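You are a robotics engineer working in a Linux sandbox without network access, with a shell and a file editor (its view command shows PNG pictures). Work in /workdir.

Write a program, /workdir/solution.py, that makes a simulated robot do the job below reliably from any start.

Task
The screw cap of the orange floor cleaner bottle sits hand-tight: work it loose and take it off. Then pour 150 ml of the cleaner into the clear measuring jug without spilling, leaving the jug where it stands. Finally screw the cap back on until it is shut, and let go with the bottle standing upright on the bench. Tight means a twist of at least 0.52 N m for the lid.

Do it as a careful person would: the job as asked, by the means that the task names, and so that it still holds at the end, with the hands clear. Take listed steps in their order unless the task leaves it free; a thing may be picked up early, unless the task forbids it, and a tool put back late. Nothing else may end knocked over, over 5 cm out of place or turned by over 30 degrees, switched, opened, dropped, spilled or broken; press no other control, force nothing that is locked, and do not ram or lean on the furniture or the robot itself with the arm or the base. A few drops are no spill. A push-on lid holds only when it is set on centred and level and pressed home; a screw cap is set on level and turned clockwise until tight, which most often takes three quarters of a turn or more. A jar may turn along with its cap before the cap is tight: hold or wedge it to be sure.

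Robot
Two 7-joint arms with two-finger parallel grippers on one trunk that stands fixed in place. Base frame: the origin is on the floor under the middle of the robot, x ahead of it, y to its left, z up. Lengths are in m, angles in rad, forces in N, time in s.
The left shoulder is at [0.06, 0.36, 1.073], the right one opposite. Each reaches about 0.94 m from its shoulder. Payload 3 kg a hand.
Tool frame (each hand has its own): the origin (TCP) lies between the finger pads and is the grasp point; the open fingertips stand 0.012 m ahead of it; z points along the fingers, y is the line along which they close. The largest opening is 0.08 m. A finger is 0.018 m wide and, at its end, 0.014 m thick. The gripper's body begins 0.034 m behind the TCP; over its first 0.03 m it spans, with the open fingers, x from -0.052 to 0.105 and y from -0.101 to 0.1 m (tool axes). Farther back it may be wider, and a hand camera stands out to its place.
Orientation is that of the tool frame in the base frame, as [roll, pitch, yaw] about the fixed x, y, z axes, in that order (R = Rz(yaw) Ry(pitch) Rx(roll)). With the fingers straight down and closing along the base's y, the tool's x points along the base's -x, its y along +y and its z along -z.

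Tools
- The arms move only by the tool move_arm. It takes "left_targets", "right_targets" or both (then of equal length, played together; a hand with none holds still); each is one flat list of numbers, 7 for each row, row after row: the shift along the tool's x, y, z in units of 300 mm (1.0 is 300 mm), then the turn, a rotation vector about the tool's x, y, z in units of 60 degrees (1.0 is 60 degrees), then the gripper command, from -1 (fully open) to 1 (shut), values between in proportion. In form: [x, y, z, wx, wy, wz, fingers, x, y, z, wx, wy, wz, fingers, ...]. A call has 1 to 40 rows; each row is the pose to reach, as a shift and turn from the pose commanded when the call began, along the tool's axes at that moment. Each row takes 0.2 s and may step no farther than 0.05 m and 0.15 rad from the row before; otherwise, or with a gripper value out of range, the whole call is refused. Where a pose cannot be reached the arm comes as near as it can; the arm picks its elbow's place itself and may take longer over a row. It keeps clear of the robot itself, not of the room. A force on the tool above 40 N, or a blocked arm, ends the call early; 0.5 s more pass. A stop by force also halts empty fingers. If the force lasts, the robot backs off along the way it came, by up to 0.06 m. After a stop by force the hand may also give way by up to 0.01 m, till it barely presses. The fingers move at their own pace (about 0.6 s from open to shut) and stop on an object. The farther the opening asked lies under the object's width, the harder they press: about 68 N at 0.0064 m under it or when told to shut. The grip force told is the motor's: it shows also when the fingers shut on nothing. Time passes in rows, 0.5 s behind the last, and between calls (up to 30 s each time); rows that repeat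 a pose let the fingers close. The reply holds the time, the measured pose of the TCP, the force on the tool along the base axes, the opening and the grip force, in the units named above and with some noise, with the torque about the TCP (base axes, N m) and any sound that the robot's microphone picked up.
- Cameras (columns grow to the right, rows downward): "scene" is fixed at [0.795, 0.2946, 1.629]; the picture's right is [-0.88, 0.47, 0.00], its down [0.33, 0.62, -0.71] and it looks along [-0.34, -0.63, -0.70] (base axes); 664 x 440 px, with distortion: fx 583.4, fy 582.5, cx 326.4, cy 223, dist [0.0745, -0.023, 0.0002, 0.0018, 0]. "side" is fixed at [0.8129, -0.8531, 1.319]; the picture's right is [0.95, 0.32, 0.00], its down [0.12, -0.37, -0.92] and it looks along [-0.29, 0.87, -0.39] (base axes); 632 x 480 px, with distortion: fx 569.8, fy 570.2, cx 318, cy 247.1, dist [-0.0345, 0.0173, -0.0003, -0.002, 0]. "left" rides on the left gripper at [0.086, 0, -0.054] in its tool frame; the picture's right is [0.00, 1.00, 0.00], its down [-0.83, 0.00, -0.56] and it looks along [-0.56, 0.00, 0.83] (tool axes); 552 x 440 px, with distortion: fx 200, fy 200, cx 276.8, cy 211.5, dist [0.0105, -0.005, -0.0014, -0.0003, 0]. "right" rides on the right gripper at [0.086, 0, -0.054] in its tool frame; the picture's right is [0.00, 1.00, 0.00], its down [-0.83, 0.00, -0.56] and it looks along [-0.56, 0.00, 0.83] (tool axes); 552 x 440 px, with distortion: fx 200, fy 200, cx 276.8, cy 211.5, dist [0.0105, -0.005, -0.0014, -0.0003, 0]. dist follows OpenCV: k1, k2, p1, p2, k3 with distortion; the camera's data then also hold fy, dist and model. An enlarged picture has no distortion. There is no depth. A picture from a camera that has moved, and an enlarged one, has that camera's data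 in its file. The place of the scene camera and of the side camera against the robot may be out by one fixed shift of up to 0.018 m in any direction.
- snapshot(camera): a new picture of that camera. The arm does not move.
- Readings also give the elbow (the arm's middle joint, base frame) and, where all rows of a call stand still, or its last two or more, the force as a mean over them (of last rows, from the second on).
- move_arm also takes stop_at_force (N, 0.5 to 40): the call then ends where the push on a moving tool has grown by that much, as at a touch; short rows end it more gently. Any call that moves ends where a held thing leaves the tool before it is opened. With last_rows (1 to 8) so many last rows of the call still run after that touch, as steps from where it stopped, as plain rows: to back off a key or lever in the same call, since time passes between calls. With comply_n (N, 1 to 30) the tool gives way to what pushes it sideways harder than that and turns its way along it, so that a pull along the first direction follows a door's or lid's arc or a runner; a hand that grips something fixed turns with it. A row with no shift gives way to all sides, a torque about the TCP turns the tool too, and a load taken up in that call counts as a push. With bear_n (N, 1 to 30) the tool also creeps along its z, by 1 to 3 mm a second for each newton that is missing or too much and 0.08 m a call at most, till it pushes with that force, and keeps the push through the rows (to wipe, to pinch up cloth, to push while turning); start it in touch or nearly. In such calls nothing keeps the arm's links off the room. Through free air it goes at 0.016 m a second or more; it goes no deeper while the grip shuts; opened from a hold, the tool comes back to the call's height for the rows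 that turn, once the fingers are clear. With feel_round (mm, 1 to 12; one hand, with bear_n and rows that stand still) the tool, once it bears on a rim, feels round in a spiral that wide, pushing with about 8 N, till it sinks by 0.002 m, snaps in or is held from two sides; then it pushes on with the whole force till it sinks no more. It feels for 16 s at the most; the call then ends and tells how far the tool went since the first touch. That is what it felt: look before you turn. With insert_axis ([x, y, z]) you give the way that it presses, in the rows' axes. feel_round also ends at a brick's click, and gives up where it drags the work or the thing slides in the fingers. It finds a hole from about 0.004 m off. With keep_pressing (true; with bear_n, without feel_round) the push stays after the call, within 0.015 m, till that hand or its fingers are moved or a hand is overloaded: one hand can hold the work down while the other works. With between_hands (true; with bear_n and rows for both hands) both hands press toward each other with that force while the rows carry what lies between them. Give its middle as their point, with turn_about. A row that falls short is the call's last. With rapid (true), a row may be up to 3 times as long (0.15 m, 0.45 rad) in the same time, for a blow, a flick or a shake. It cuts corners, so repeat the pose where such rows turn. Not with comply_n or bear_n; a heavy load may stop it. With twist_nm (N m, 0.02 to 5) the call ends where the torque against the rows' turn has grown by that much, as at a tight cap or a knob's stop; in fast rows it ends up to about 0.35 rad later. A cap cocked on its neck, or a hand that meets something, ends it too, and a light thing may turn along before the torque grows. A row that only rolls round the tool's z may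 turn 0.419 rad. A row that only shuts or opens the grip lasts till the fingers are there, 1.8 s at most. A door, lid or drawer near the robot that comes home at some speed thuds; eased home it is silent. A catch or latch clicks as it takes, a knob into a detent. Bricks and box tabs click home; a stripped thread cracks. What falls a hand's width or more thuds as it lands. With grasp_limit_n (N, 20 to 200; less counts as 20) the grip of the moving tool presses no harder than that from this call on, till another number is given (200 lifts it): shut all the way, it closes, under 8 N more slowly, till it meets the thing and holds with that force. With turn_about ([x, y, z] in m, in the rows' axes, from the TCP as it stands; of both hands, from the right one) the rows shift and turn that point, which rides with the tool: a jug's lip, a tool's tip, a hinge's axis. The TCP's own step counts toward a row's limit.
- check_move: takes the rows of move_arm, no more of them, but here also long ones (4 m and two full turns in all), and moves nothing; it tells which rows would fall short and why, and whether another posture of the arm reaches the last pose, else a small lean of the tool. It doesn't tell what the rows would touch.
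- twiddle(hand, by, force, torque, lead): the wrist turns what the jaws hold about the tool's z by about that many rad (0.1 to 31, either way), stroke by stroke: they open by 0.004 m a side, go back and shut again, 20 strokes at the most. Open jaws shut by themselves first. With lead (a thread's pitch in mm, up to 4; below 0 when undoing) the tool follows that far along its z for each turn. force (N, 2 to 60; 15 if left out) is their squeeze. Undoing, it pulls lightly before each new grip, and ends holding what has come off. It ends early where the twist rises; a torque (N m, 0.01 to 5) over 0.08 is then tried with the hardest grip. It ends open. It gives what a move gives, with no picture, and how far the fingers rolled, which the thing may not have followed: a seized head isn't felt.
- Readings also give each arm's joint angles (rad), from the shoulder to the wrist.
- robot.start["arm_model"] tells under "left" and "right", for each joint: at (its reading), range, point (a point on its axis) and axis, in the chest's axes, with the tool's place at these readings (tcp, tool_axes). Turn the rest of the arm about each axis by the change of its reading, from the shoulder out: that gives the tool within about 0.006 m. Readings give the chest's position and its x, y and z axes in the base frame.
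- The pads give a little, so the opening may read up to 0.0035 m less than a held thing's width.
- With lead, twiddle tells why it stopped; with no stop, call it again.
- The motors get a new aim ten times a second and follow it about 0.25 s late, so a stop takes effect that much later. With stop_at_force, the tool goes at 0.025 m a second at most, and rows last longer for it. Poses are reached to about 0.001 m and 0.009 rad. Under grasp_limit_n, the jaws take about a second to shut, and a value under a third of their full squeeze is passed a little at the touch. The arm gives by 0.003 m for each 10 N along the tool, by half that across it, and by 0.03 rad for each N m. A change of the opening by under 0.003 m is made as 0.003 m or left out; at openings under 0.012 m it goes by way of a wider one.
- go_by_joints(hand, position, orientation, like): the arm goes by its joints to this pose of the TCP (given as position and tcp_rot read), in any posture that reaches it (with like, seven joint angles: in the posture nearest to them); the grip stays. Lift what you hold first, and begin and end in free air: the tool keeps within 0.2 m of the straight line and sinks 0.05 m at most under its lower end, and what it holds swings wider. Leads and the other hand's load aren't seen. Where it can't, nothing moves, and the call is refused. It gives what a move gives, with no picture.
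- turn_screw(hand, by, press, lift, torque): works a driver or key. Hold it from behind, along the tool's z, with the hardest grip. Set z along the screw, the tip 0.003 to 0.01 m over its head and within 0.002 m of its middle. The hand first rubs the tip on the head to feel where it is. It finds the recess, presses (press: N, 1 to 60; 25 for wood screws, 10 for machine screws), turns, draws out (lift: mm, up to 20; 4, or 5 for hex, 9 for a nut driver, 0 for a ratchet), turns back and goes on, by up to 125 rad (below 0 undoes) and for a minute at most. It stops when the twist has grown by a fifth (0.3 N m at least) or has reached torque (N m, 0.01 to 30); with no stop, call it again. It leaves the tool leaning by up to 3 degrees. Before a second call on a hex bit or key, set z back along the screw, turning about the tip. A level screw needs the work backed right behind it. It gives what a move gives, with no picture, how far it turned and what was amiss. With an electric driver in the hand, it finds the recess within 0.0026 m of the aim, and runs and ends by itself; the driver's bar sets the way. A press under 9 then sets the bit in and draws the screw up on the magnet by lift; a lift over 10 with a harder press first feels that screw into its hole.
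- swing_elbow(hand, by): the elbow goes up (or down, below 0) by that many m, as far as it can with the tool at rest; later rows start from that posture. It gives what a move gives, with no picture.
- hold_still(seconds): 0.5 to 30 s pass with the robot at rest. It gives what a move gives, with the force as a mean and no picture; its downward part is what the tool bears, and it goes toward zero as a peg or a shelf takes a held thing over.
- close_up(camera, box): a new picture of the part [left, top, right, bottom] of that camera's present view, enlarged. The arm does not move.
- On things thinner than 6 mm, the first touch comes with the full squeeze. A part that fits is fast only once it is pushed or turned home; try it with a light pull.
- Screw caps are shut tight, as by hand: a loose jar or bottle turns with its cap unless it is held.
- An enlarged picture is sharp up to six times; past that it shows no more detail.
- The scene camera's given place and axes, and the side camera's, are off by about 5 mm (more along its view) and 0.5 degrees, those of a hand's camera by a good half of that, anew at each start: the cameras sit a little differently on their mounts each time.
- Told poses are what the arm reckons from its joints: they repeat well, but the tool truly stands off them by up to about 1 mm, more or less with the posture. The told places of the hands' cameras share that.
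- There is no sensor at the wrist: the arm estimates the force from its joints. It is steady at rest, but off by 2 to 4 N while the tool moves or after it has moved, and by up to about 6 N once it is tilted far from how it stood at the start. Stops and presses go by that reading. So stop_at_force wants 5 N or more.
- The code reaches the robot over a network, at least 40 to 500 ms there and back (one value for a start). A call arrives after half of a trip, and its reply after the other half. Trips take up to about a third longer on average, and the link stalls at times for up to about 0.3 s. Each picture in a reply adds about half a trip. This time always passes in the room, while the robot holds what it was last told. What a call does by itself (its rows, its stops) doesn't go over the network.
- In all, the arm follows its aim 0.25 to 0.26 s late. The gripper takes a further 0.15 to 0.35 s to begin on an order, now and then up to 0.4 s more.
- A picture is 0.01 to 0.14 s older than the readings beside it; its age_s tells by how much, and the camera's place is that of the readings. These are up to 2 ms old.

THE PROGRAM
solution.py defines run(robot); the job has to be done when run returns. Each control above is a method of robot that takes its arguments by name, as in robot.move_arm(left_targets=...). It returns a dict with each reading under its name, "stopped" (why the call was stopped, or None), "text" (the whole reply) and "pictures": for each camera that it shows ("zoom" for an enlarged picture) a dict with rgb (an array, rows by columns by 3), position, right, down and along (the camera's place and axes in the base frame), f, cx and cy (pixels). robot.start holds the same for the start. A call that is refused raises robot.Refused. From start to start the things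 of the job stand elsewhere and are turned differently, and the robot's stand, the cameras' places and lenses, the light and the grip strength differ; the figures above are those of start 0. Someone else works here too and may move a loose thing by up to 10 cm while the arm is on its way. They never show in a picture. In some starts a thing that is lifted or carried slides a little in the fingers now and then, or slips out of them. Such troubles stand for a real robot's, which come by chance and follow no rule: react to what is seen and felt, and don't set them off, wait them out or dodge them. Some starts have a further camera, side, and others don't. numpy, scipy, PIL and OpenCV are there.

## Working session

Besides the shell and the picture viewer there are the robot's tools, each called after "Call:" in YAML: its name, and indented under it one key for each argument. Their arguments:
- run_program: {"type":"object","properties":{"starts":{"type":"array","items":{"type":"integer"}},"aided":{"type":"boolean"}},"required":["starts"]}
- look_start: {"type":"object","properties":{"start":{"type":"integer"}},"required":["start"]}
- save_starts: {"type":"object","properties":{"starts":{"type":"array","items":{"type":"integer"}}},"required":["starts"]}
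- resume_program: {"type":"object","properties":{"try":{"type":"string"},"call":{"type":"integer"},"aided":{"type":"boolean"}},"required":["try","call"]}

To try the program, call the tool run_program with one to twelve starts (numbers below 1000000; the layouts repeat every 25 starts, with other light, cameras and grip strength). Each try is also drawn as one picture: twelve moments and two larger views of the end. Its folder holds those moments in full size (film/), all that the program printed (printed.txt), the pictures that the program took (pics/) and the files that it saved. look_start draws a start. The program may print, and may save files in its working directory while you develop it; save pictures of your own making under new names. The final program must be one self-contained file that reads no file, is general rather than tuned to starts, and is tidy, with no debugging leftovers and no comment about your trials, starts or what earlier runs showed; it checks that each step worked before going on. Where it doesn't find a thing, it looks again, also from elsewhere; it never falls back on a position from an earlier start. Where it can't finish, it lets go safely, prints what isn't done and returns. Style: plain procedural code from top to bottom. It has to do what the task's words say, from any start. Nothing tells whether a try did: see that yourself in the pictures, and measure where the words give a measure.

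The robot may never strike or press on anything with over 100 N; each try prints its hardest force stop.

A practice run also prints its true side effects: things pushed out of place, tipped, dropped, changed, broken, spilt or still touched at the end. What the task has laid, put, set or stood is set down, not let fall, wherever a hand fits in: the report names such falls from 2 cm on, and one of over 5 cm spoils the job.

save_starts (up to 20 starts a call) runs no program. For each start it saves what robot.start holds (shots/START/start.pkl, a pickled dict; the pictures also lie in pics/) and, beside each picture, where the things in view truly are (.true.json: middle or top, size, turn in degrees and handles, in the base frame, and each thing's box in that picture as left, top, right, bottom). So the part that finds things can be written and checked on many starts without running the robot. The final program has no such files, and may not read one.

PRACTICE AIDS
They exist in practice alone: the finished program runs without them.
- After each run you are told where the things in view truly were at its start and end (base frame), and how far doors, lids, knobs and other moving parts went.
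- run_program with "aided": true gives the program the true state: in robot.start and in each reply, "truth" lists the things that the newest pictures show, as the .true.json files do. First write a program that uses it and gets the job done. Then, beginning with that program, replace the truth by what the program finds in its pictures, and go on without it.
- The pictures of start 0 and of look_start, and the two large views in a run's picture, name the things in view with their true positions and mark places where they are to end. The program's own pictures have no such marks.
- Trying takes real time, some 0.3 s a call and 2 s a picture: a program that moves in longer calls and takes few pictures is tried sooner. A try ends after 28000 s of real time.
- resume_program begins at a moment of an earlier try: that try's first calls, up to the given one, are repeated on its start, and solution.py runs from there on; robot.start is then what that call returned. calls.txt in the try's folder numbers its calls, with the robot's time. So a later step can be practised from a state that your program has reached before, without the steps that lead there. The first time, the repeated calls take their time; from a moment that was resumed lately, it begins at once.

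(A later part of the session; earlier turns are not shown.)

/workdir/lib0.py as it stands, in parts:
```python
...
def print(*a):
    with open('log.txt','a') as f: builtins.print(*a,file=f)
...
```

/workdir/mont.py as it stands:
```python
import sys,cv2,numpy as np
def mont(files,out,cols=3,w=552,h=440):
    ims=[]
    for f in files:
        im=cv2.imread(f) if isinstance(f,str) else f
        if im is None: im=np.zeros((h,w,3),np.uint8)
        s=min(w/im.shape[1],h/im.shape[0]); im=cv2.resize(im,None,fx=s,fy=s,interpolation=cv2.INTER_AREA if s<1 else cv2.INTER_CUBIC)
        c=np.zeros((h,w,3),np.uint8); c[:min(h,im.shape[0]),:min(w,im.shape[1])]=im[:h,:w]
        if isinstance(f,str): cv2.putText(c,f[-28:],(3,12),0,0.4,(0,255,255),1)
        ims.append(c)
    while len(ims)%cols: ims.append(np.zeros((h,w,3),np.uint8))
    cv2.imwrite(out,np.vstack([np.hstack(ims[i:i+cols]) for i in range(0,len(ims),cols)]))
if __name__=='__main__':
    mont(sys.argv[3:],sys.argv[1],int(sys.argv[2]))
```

View /workdir/m070.png

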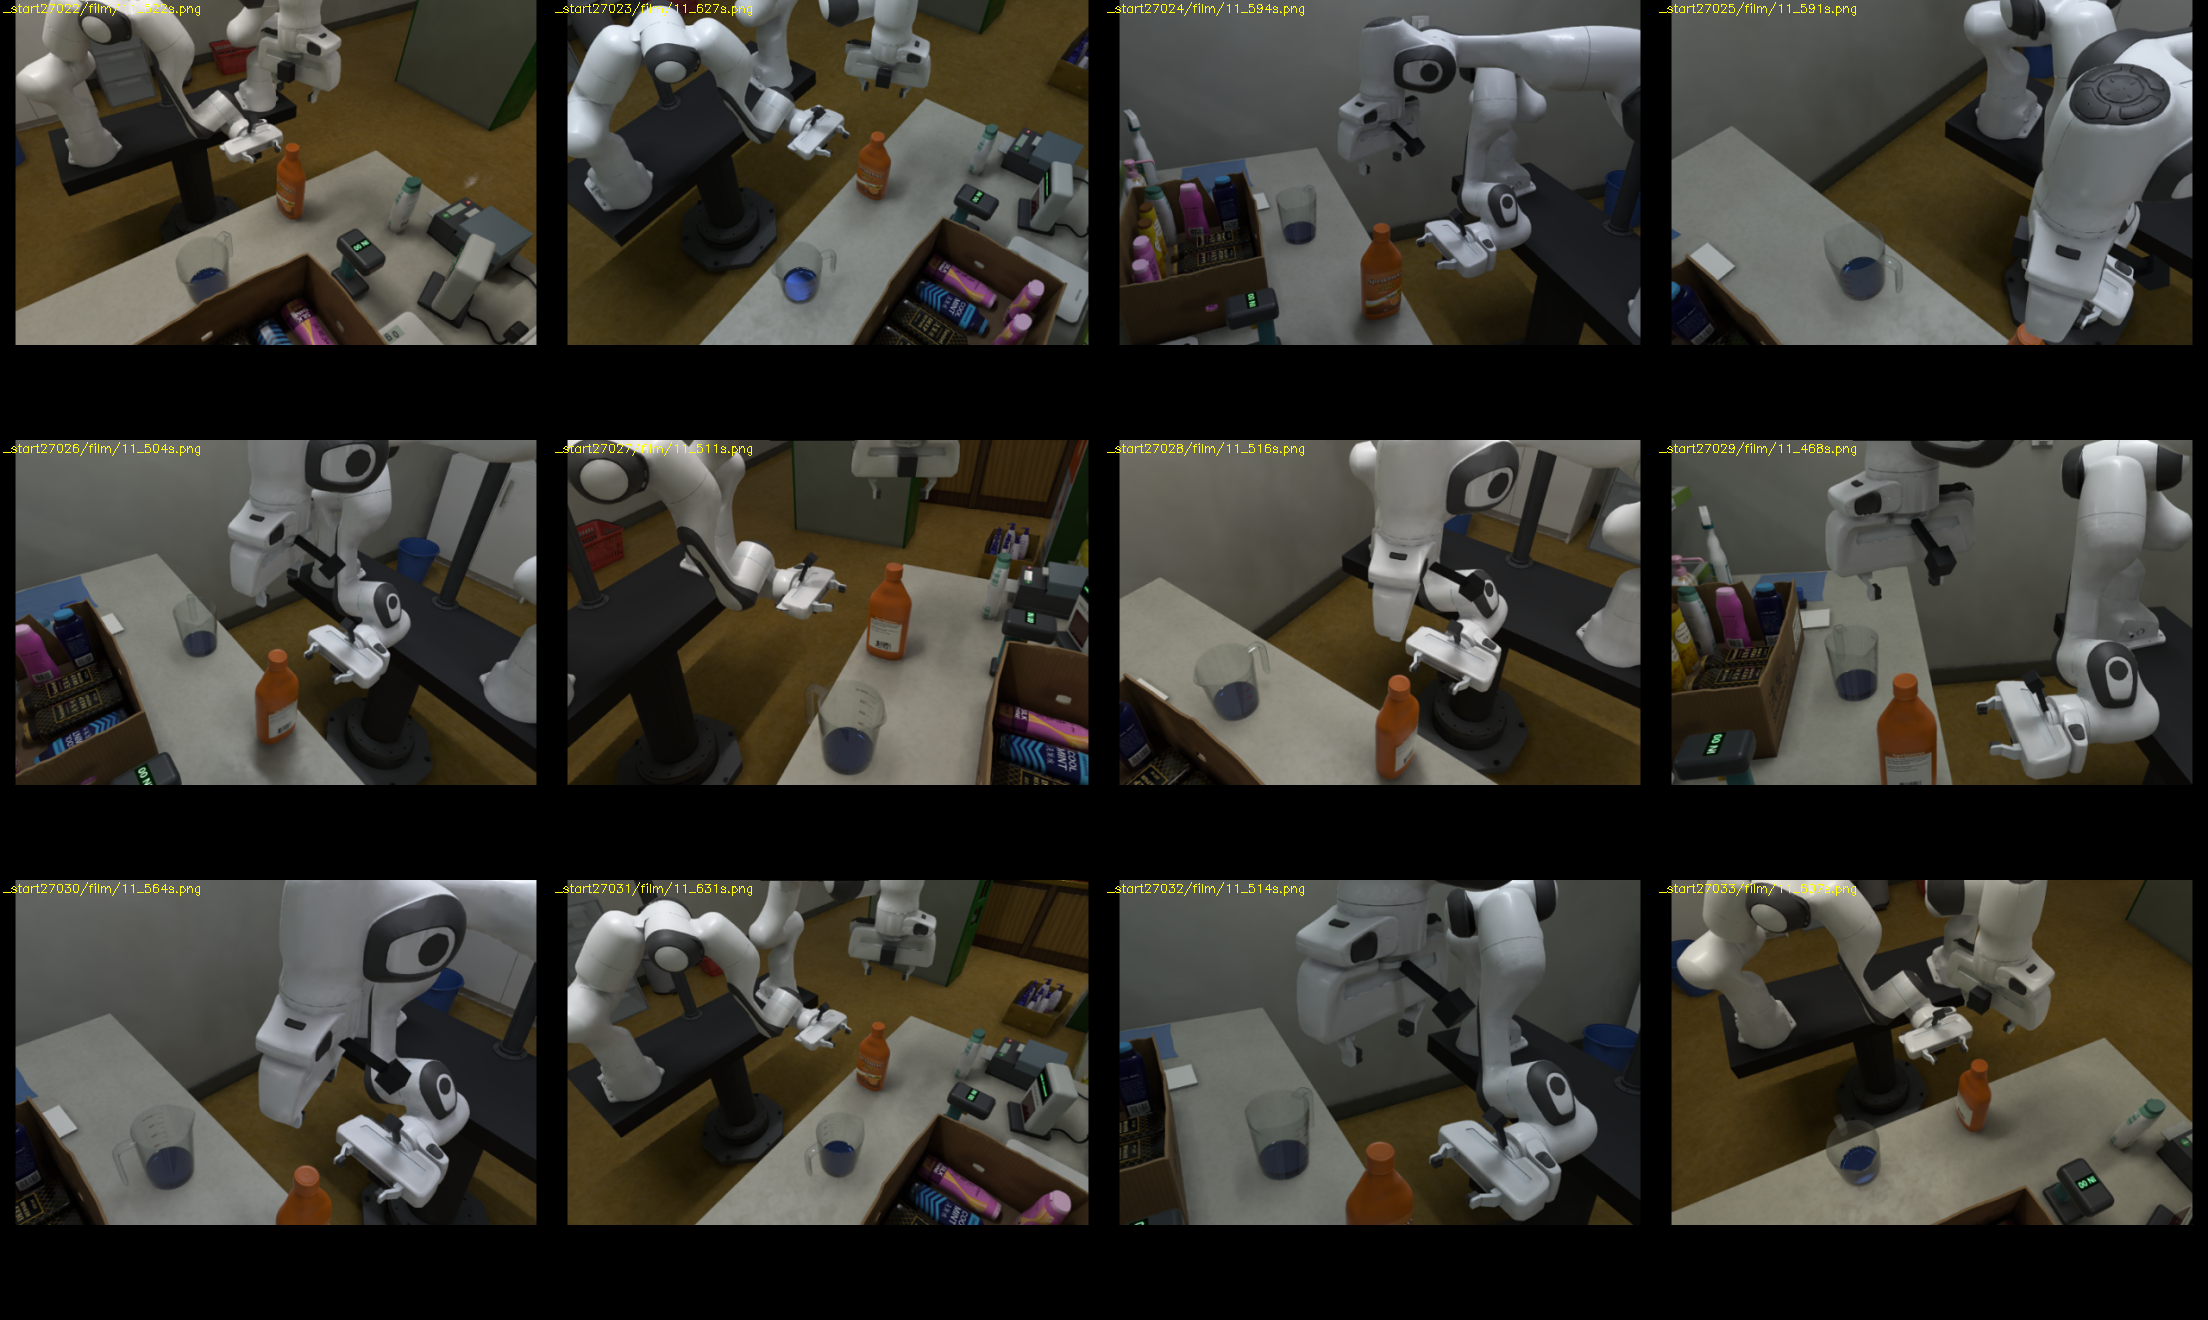

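View /workdir/m064.png

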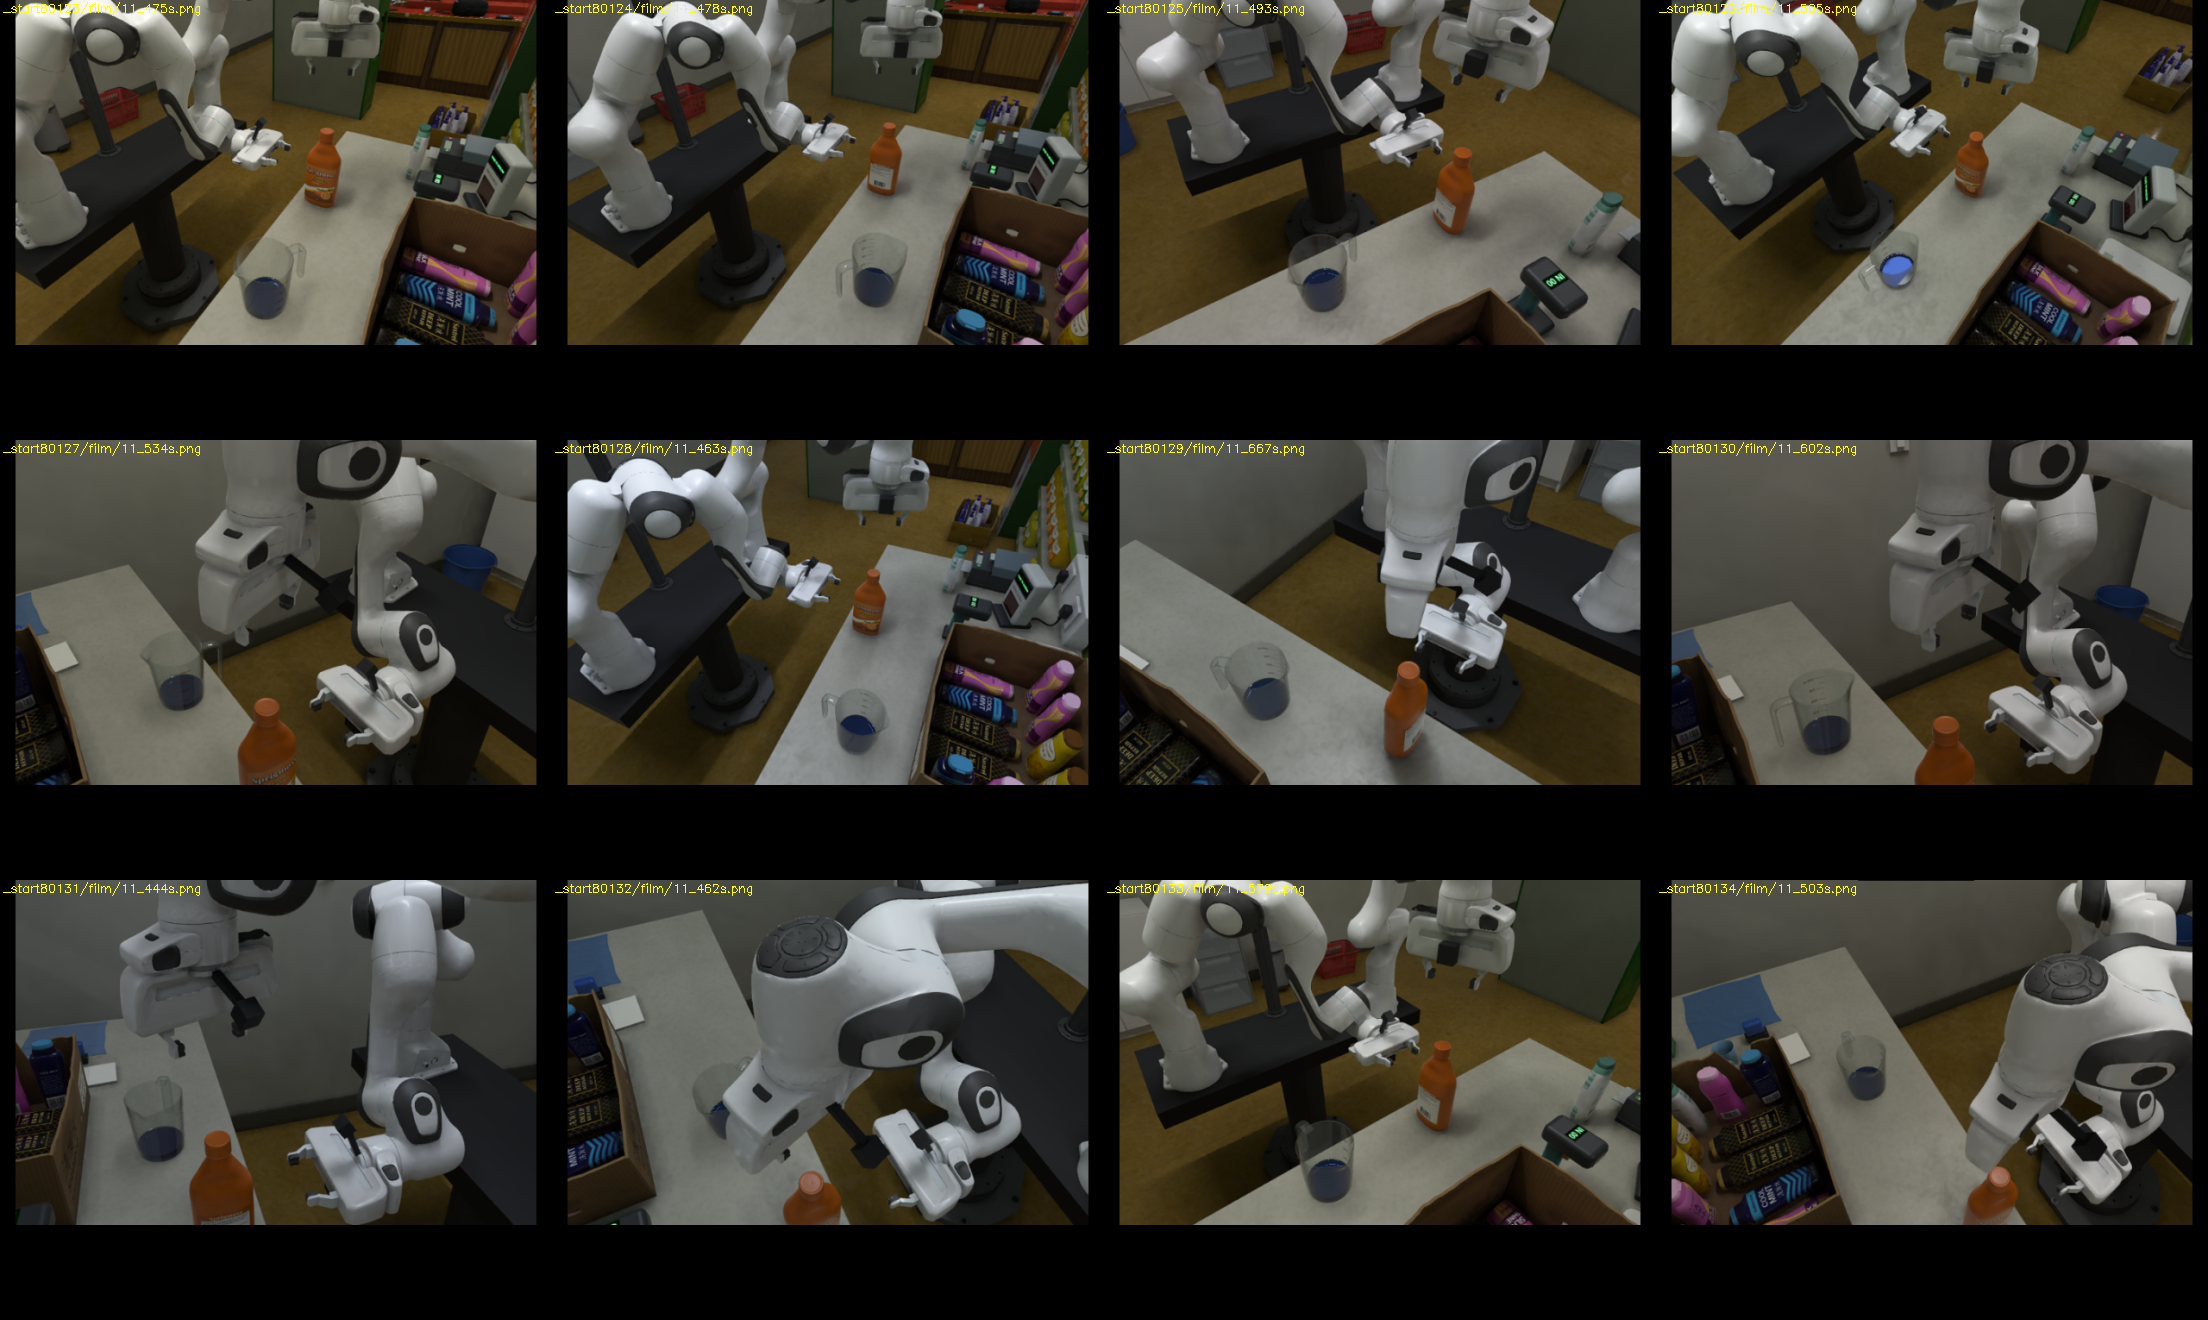

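```bash
cd /workdir && for r in 064_start80127 064_start80129 065_start91416 070_start27022 070_start27029; do echo $r; awk '{printf "%s", ($4=="move_arm"?"m":($4=="close_up"?"c":($4=="hold_still"?"h":($4=="twiddle"?" T ":"o"))))} END{print ""}' runs/$r/calls.txt; ls runs/$r/pics | grep -c png; done; ls runs/064_start80129/pics | head -8
```

```text
064_start80127
momocmccccmommcmcmcmhmmmmmmmmmmmmmmmcmcmmmcmcmcmhmmmmmmcmcmcmmcmcmmcmcmmcmmmm T mmmhmmmmmmmmmmmmmmmmmmmhcmhcmmmmcmmcmmcmmccmcmhcccmhcccmmmmccmmmcmmmmcmmmcmmhcmhcmmmmcmmcmmcmmccmcmhcccmhcccmhcccmhcccmhcccmhcccmhcccmhcccmhcccmhcccmhcccmhcccmhcmhchcmhcmhchcmhcmhchchchcmhcmhchchchcmhcmhhcmmmcmmmcmmmmcmmmmmcmmmcmhcmhcmmmcmcmmmcmcmmmmcmmmmcmmmmmmmmhmmcmcmm T mmmmmhmmmmcmcmmcm
126
064_start80129
momocmccccmommcmcmcmhmmmmmmmmmmcmcmcmmcmcmmcmcmmcmmmm T mmmhmmmmmmmmmmmmmmmmmmmhcmhcmmmmcmmcmmcmmccmcmhcccmhcccmhcccmhcccmhcccmhcccmhcccmhcccmhcccmhcccmhcccmhcccmhcmhcmhcmhcmhchchcmhchcmhchchcmhchchcmhchchcmhcmhhcmhhcmhhcmmmcmmmcmmmmcmmmmcmmmcmhcmhcmmmcmcmmmcmcmmmmcmmmmmhmmcmcmmmhcmhcmmmmcmmcmmcmmcmmmcmmmmcmcmmmmcmmmmmmmmmmmmmcmmmcmmmmcmmmmcmmmcmhcmhcmmmcmcmmmcmcmmmmcmmmmcmmmmmmcmmmmmmmmhmmcmcmm T mmmmmhmmmmcmcmmcm
131
065_start91416
momocmccccmommcmcmcmhmmmmmmmmmmmmcmcmcmmcmcmmcmcmmcmmmm T mmmhmmmmmmmmmmmmmmmmmmmhcmhcmmmmcmmcmmcmmccmmmcmmmmcmmmcmmhcmhcmmmmcmmcmmmcmhcmhcmmmmcmmcmmmcmhcmhcmmmmcmmcmmcmmccmcmhcccmhcccmhcccmhcccmhcccmhcccmhcccmhcccmhcccmhcccmhcccmhcccmhcccmhcmhchcmhcmhcmhchcmhchchcmhchcmhchchcmhcmhhcmhhcmhhcmhhcmmmcmmmcmmmmcmmmmcmmmcmhcmhcmmmcmcmmmcmcmmmmcmmmmcmmmmmmmmhmmcmcmm T mmmmmhmmmmcmcmmcm
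127
070_start27022
momocmccccmommcmcmcmhmmmmmmmmmmmmmmmmmmmcmcmmmcmcmcmhmmmmmmmcmcmcmmcmcmmcmcmmcmmmm T mmmhmmmmmmmmmmmmmmmmmmmhcmhcmmmmcmmcmmmcmhcmhcmmmmcmmcmmcmmccmcmhcccmhcccmhcccmhcccmhcccmhcccmhcccmhcccmhcccmhcccmhcccmhcmhcmhcmhchchcmhcmhchchchcmhchchchcmhchcmhcmhhcmhhcmhhcmmmcmmmcmmmmcmmmmmcmmmcmhcmhcmmmcmcmmmcmcmmmmcmmmmcmmmmmmmmhmmcmcmm T mmmmmhmmmmcmcmmcm
112
070_start27029
momocmccccmommcmcmcmhmmmmmmmmmmmcmcmcmmcmcmmcmcmmcmmmm T mmmhmmmmmmmmmmmmmmmmmmmhcmhcmmmmcmmcmmcmmccmcmhcccmhcccmhcccmhcccmhcccmhcccmhcccmhcccmhcccmhcccmhcccmhcccmhcmhcmhcmhcmhcmhchcmhchchchchchcmhchchchcmhcmhhcmhhcmhhcmhhcmmmcmmmcmmmmcmmmmmcmmmcmhcmhcmmmcmcmmmcmcmmmmcmmmmcmmmmmmmmhmmcmcmm T mmmmmhmmmmcmcmmcm
106
000_left.json
000_left.png
000_right.json
000_right.png
000_scene.json
000_scene.png
000_side.json
000_side.png
```

```bash
cd /workdir && python3 - <<'E'
import glob,cv2
from mont import mont
f=[]
for r in ('064_start80127','064_start80129','065_start91416'):
    f+=sorted(glob.glob(f'runs/{r}/film/*.png'))
mont(f,'m3.png',6,360,240)
E
```

```text
(no output)
```

View /workdir/m3.png

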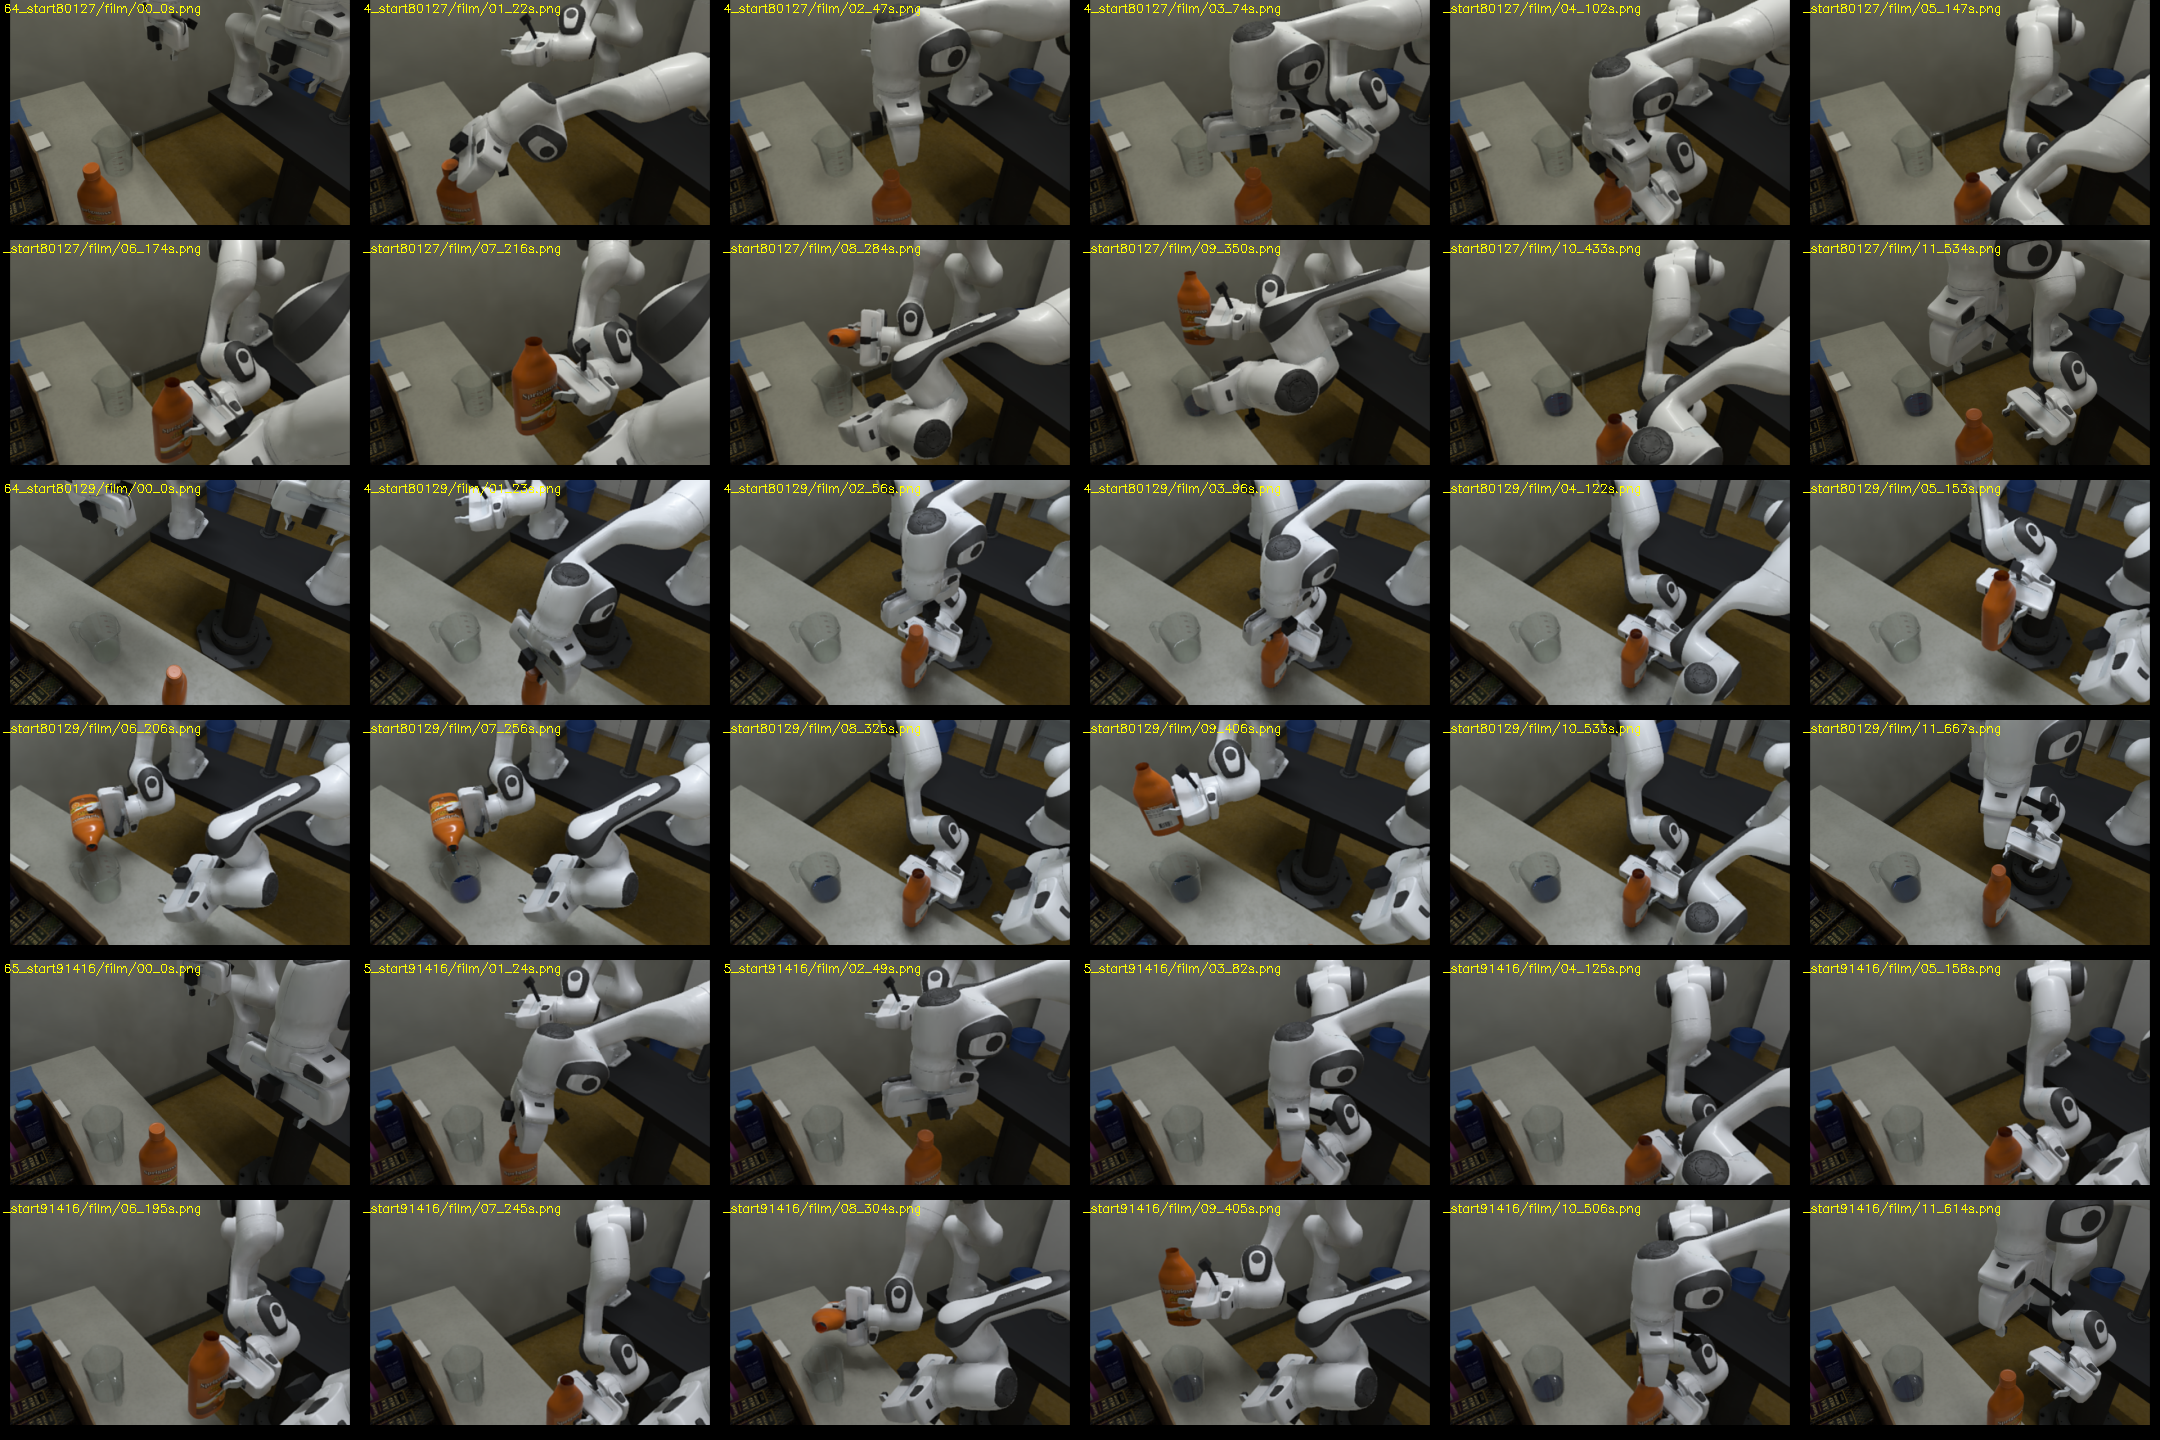

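```bash
cd /workdir && python3 - <<'E'
import glob
from mont import mont
f=sorted(glob.glob('runs/064_start80129/pics/*.png'))
print(len(f), f[-36:])
mont(f[-36:-6],'m4.png',6,360,287)
E
sed -n 268,296p runs/064_start80129/calls.txt
for d in runs/064_start* runs/065_start* runs/070_start*; do s=$(awk '{printf "%s", ($4=="move_arm"?"m":($4=="close_up"?"c":($4=="hold_still"?"h":($4=="twiddle"?"T":"o"))))}' $d/calls.txt); echo $d grips $(echo $s | grep -o 'mhcmhcmmmmcmmc' | wc -l) tail $(echo $s | sed 's/.*mhhc//' | wc -c); done
```

```text
131 ['runs/064_start80129/pics/285_zoom.png', 'runs/064_start80129/pics/287_zoom.png', 'runs/064_start80129/pics/292_zoom.png', 'runs/064_start80129/pics/294_zoom.png', 'runs/064_start80129/pics/299_zoom.png', 'runs/064_start80129/pics/309_zoom.png', 'runs/064_start80129/pics/311_zoom.png', 'runs/064_start80129/pics/317_zoom.png', 'runs/064_start80129/pics/320_zoom.png', 'runs/064_start80129/pics/325_zoom.png', 'runs/064_start80129/pics/328_zoom.png', 'runs/064_start80129/pics/331_zoom.png', 'runs/064_start80129/pics/335_zoom.png', 'runs/064_start80129/pics/339_zoom.png', 'runs/064_start80129/pics/344_zoom.png', 'runs/064_start80129/pics/346_zoom.png', 'runs/064_start80129/pics/352_zoom.png', 'runs/064_start80129/pics/367_zoom.png', 'runs/064_start80129/pics/371_zoom.png', 'runs/064_start80129/pics/376_zoom.png', 'runs/064_start80129/pics/382_zoom.png', 'runs/064_start80129/pics/386_zoom.png', 'runs/064_start80129/pics/389_zoom.png', 'runs/064_start80129/pics/392_zoom.png', 'runs/064_start80129/pics/397_zoom.png', 'runs/064_start80129/pics/399_zoom.png', 'runs/064_start80129/pics/403_zoom.png', 'runs/064_start80129/pics/405_zoom.png', 'runs/064_start80129/pics/411_zoom.png', 'runs/064_start80129/pics/416_zoom.png', 'runs/064_start80129/pics/424_zoom.png',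 'runs/064_start80129/pics/436_zoom.png', 'runs/064_start80129/pics/439_zoom.png', 'runs/064_start80129/pics/454_zoom.png', 'runs/064_start80129/pics/456_zoom.png', 'runs/064_start80129/pics/459_zoom.png']
268 364.8 s move_arm
269 366.1 s move_arm
270 367.3 s hold_still
271 369.9 s move_arm
272 374.1 s move_arm
273 374.2 s close_up
274 380.5 s move_arm
275 380.6 s close_up
276 381.8 s move_arm
277 384.2 s move_arm
278 385.4 s move_arm
279 386.5 s hold_still
280 386.6 s close_up
281 387.8 s move_arm
282 388.9 s hold_still
283 389.0 s close_up
284 390.1 s move_arm
285 392.1 s move_arm
286 393.3 s move_arm
287 394.2 s move_arm
288 394.3 s close_up
289 396.4 s move_arm
290 397.2 s move_arm
291 397.3 s close_up
292 399.8 s move_arm
293 400.7 s move_arm
294 400.8 s close_up
295 406.1 s move_arm
296 408.3 s move_arm
runs/064_start80123 grips 1 tail 86
runs/064_start80124 grips 1 tail 86
runs/064_start80125 grips 1 tail 86
runs/064_start80126 grips 1 tail 85
runs/064_start80127 grips 2 tail 86
runs/064_start80128 grips 1 tail 86
runs/064_start80129 grips 2 tail 196
runs/064_start80130 grips 1 tail 87
runs/064_start80131 grips 1 tail 86
runs/064_start80132 grips 1 tail 85
runs/064_start80133 grips 1 tail 86
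runs/064_start80134 grips 2 tail 86
runs/065_start91410 grips 1 tail 86
runs/065_start91411 grips 2 tail 85
runs/065_start91412 grips 1 tail 85
runs/065_start91413 grips 1 tail 86
runs/065_start91414 grips 5 tail 117
runs/065_start91415 grips 1 tail 86
runs/065_start91416 grips 4 tail 85
runs/065_start91417 grips 1 tail 85
runs/065_start91418 grips 1 tail 86
runs/065_start91419 grips 1 tail 85
runs/065_start91420 grips 2 tail 86
runs/065_start91421 grips 2 tail 85
runs/070_start27022 grips 2 tail 86
runs/070_start27023 grips 1 tail 86
runs/070_start27024 grips 1 tail 86
runs/070_start27025 grips 1 tail 85
runs/070_start27026 grips 1 tail 86
runs/070_start27027 grips 1 tail 85
runs/070_start27028 grips 1 tail 86
runs/070_start27029 grips 1 tail 86
runs/070_start27030 grips 1 tail 86
runs/070_start27031 grips 1 tail 86
runs/070_start27032 grips 1 tail 92
runs/070_start27033 grips 1 tail 85
```

View /workdir/m4.png

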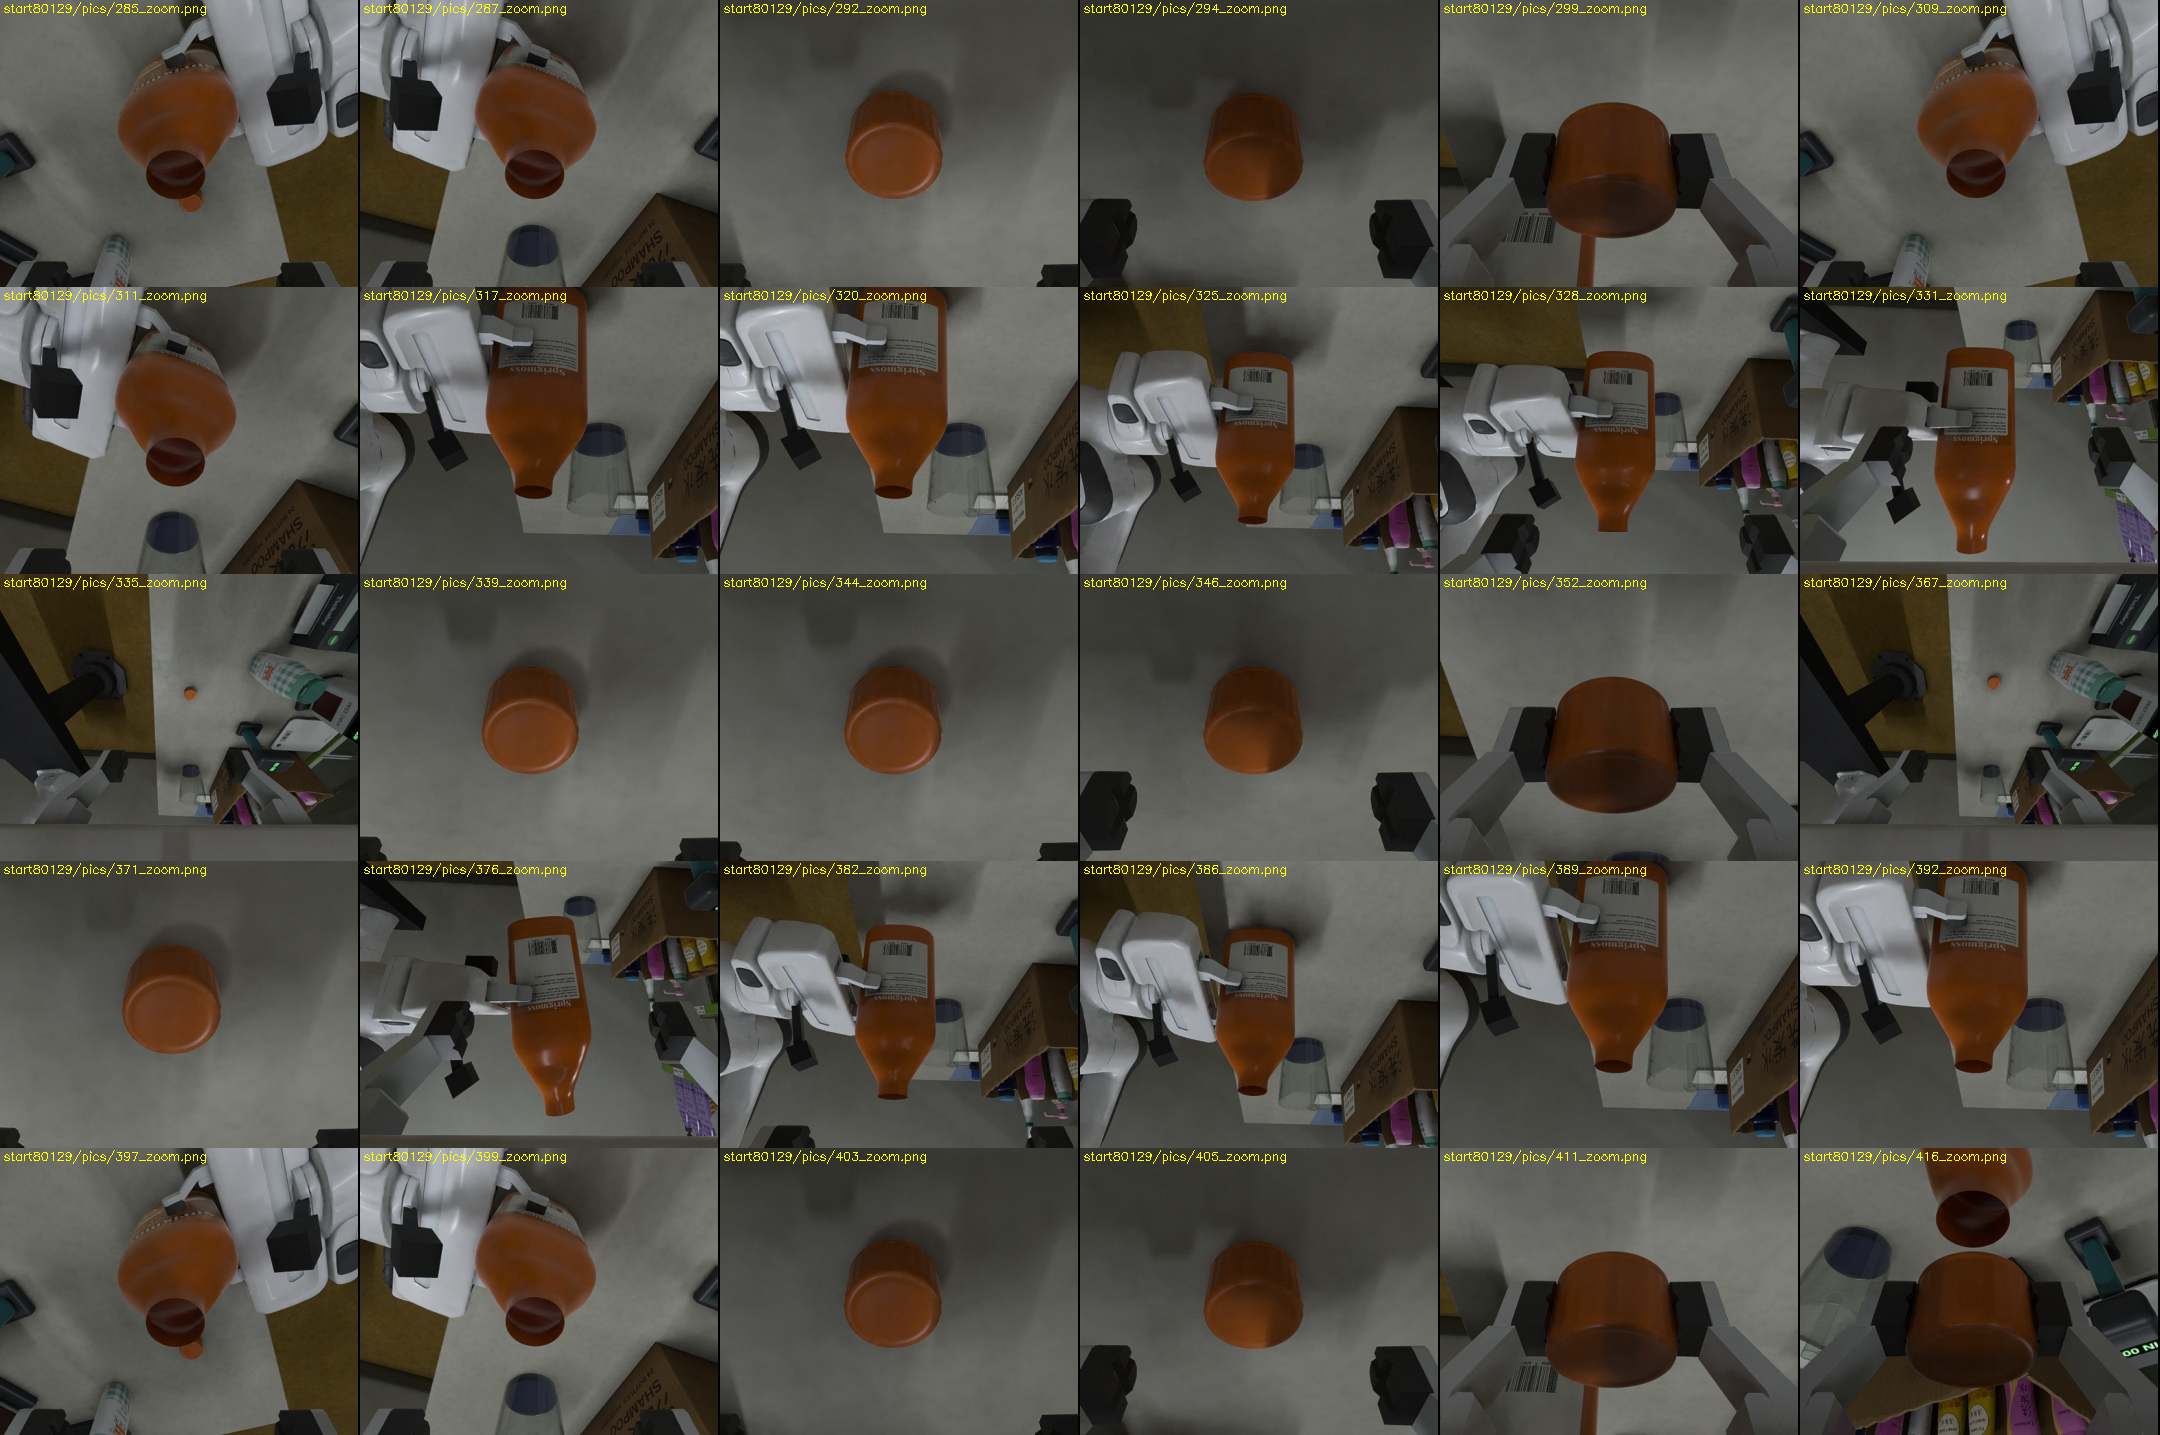

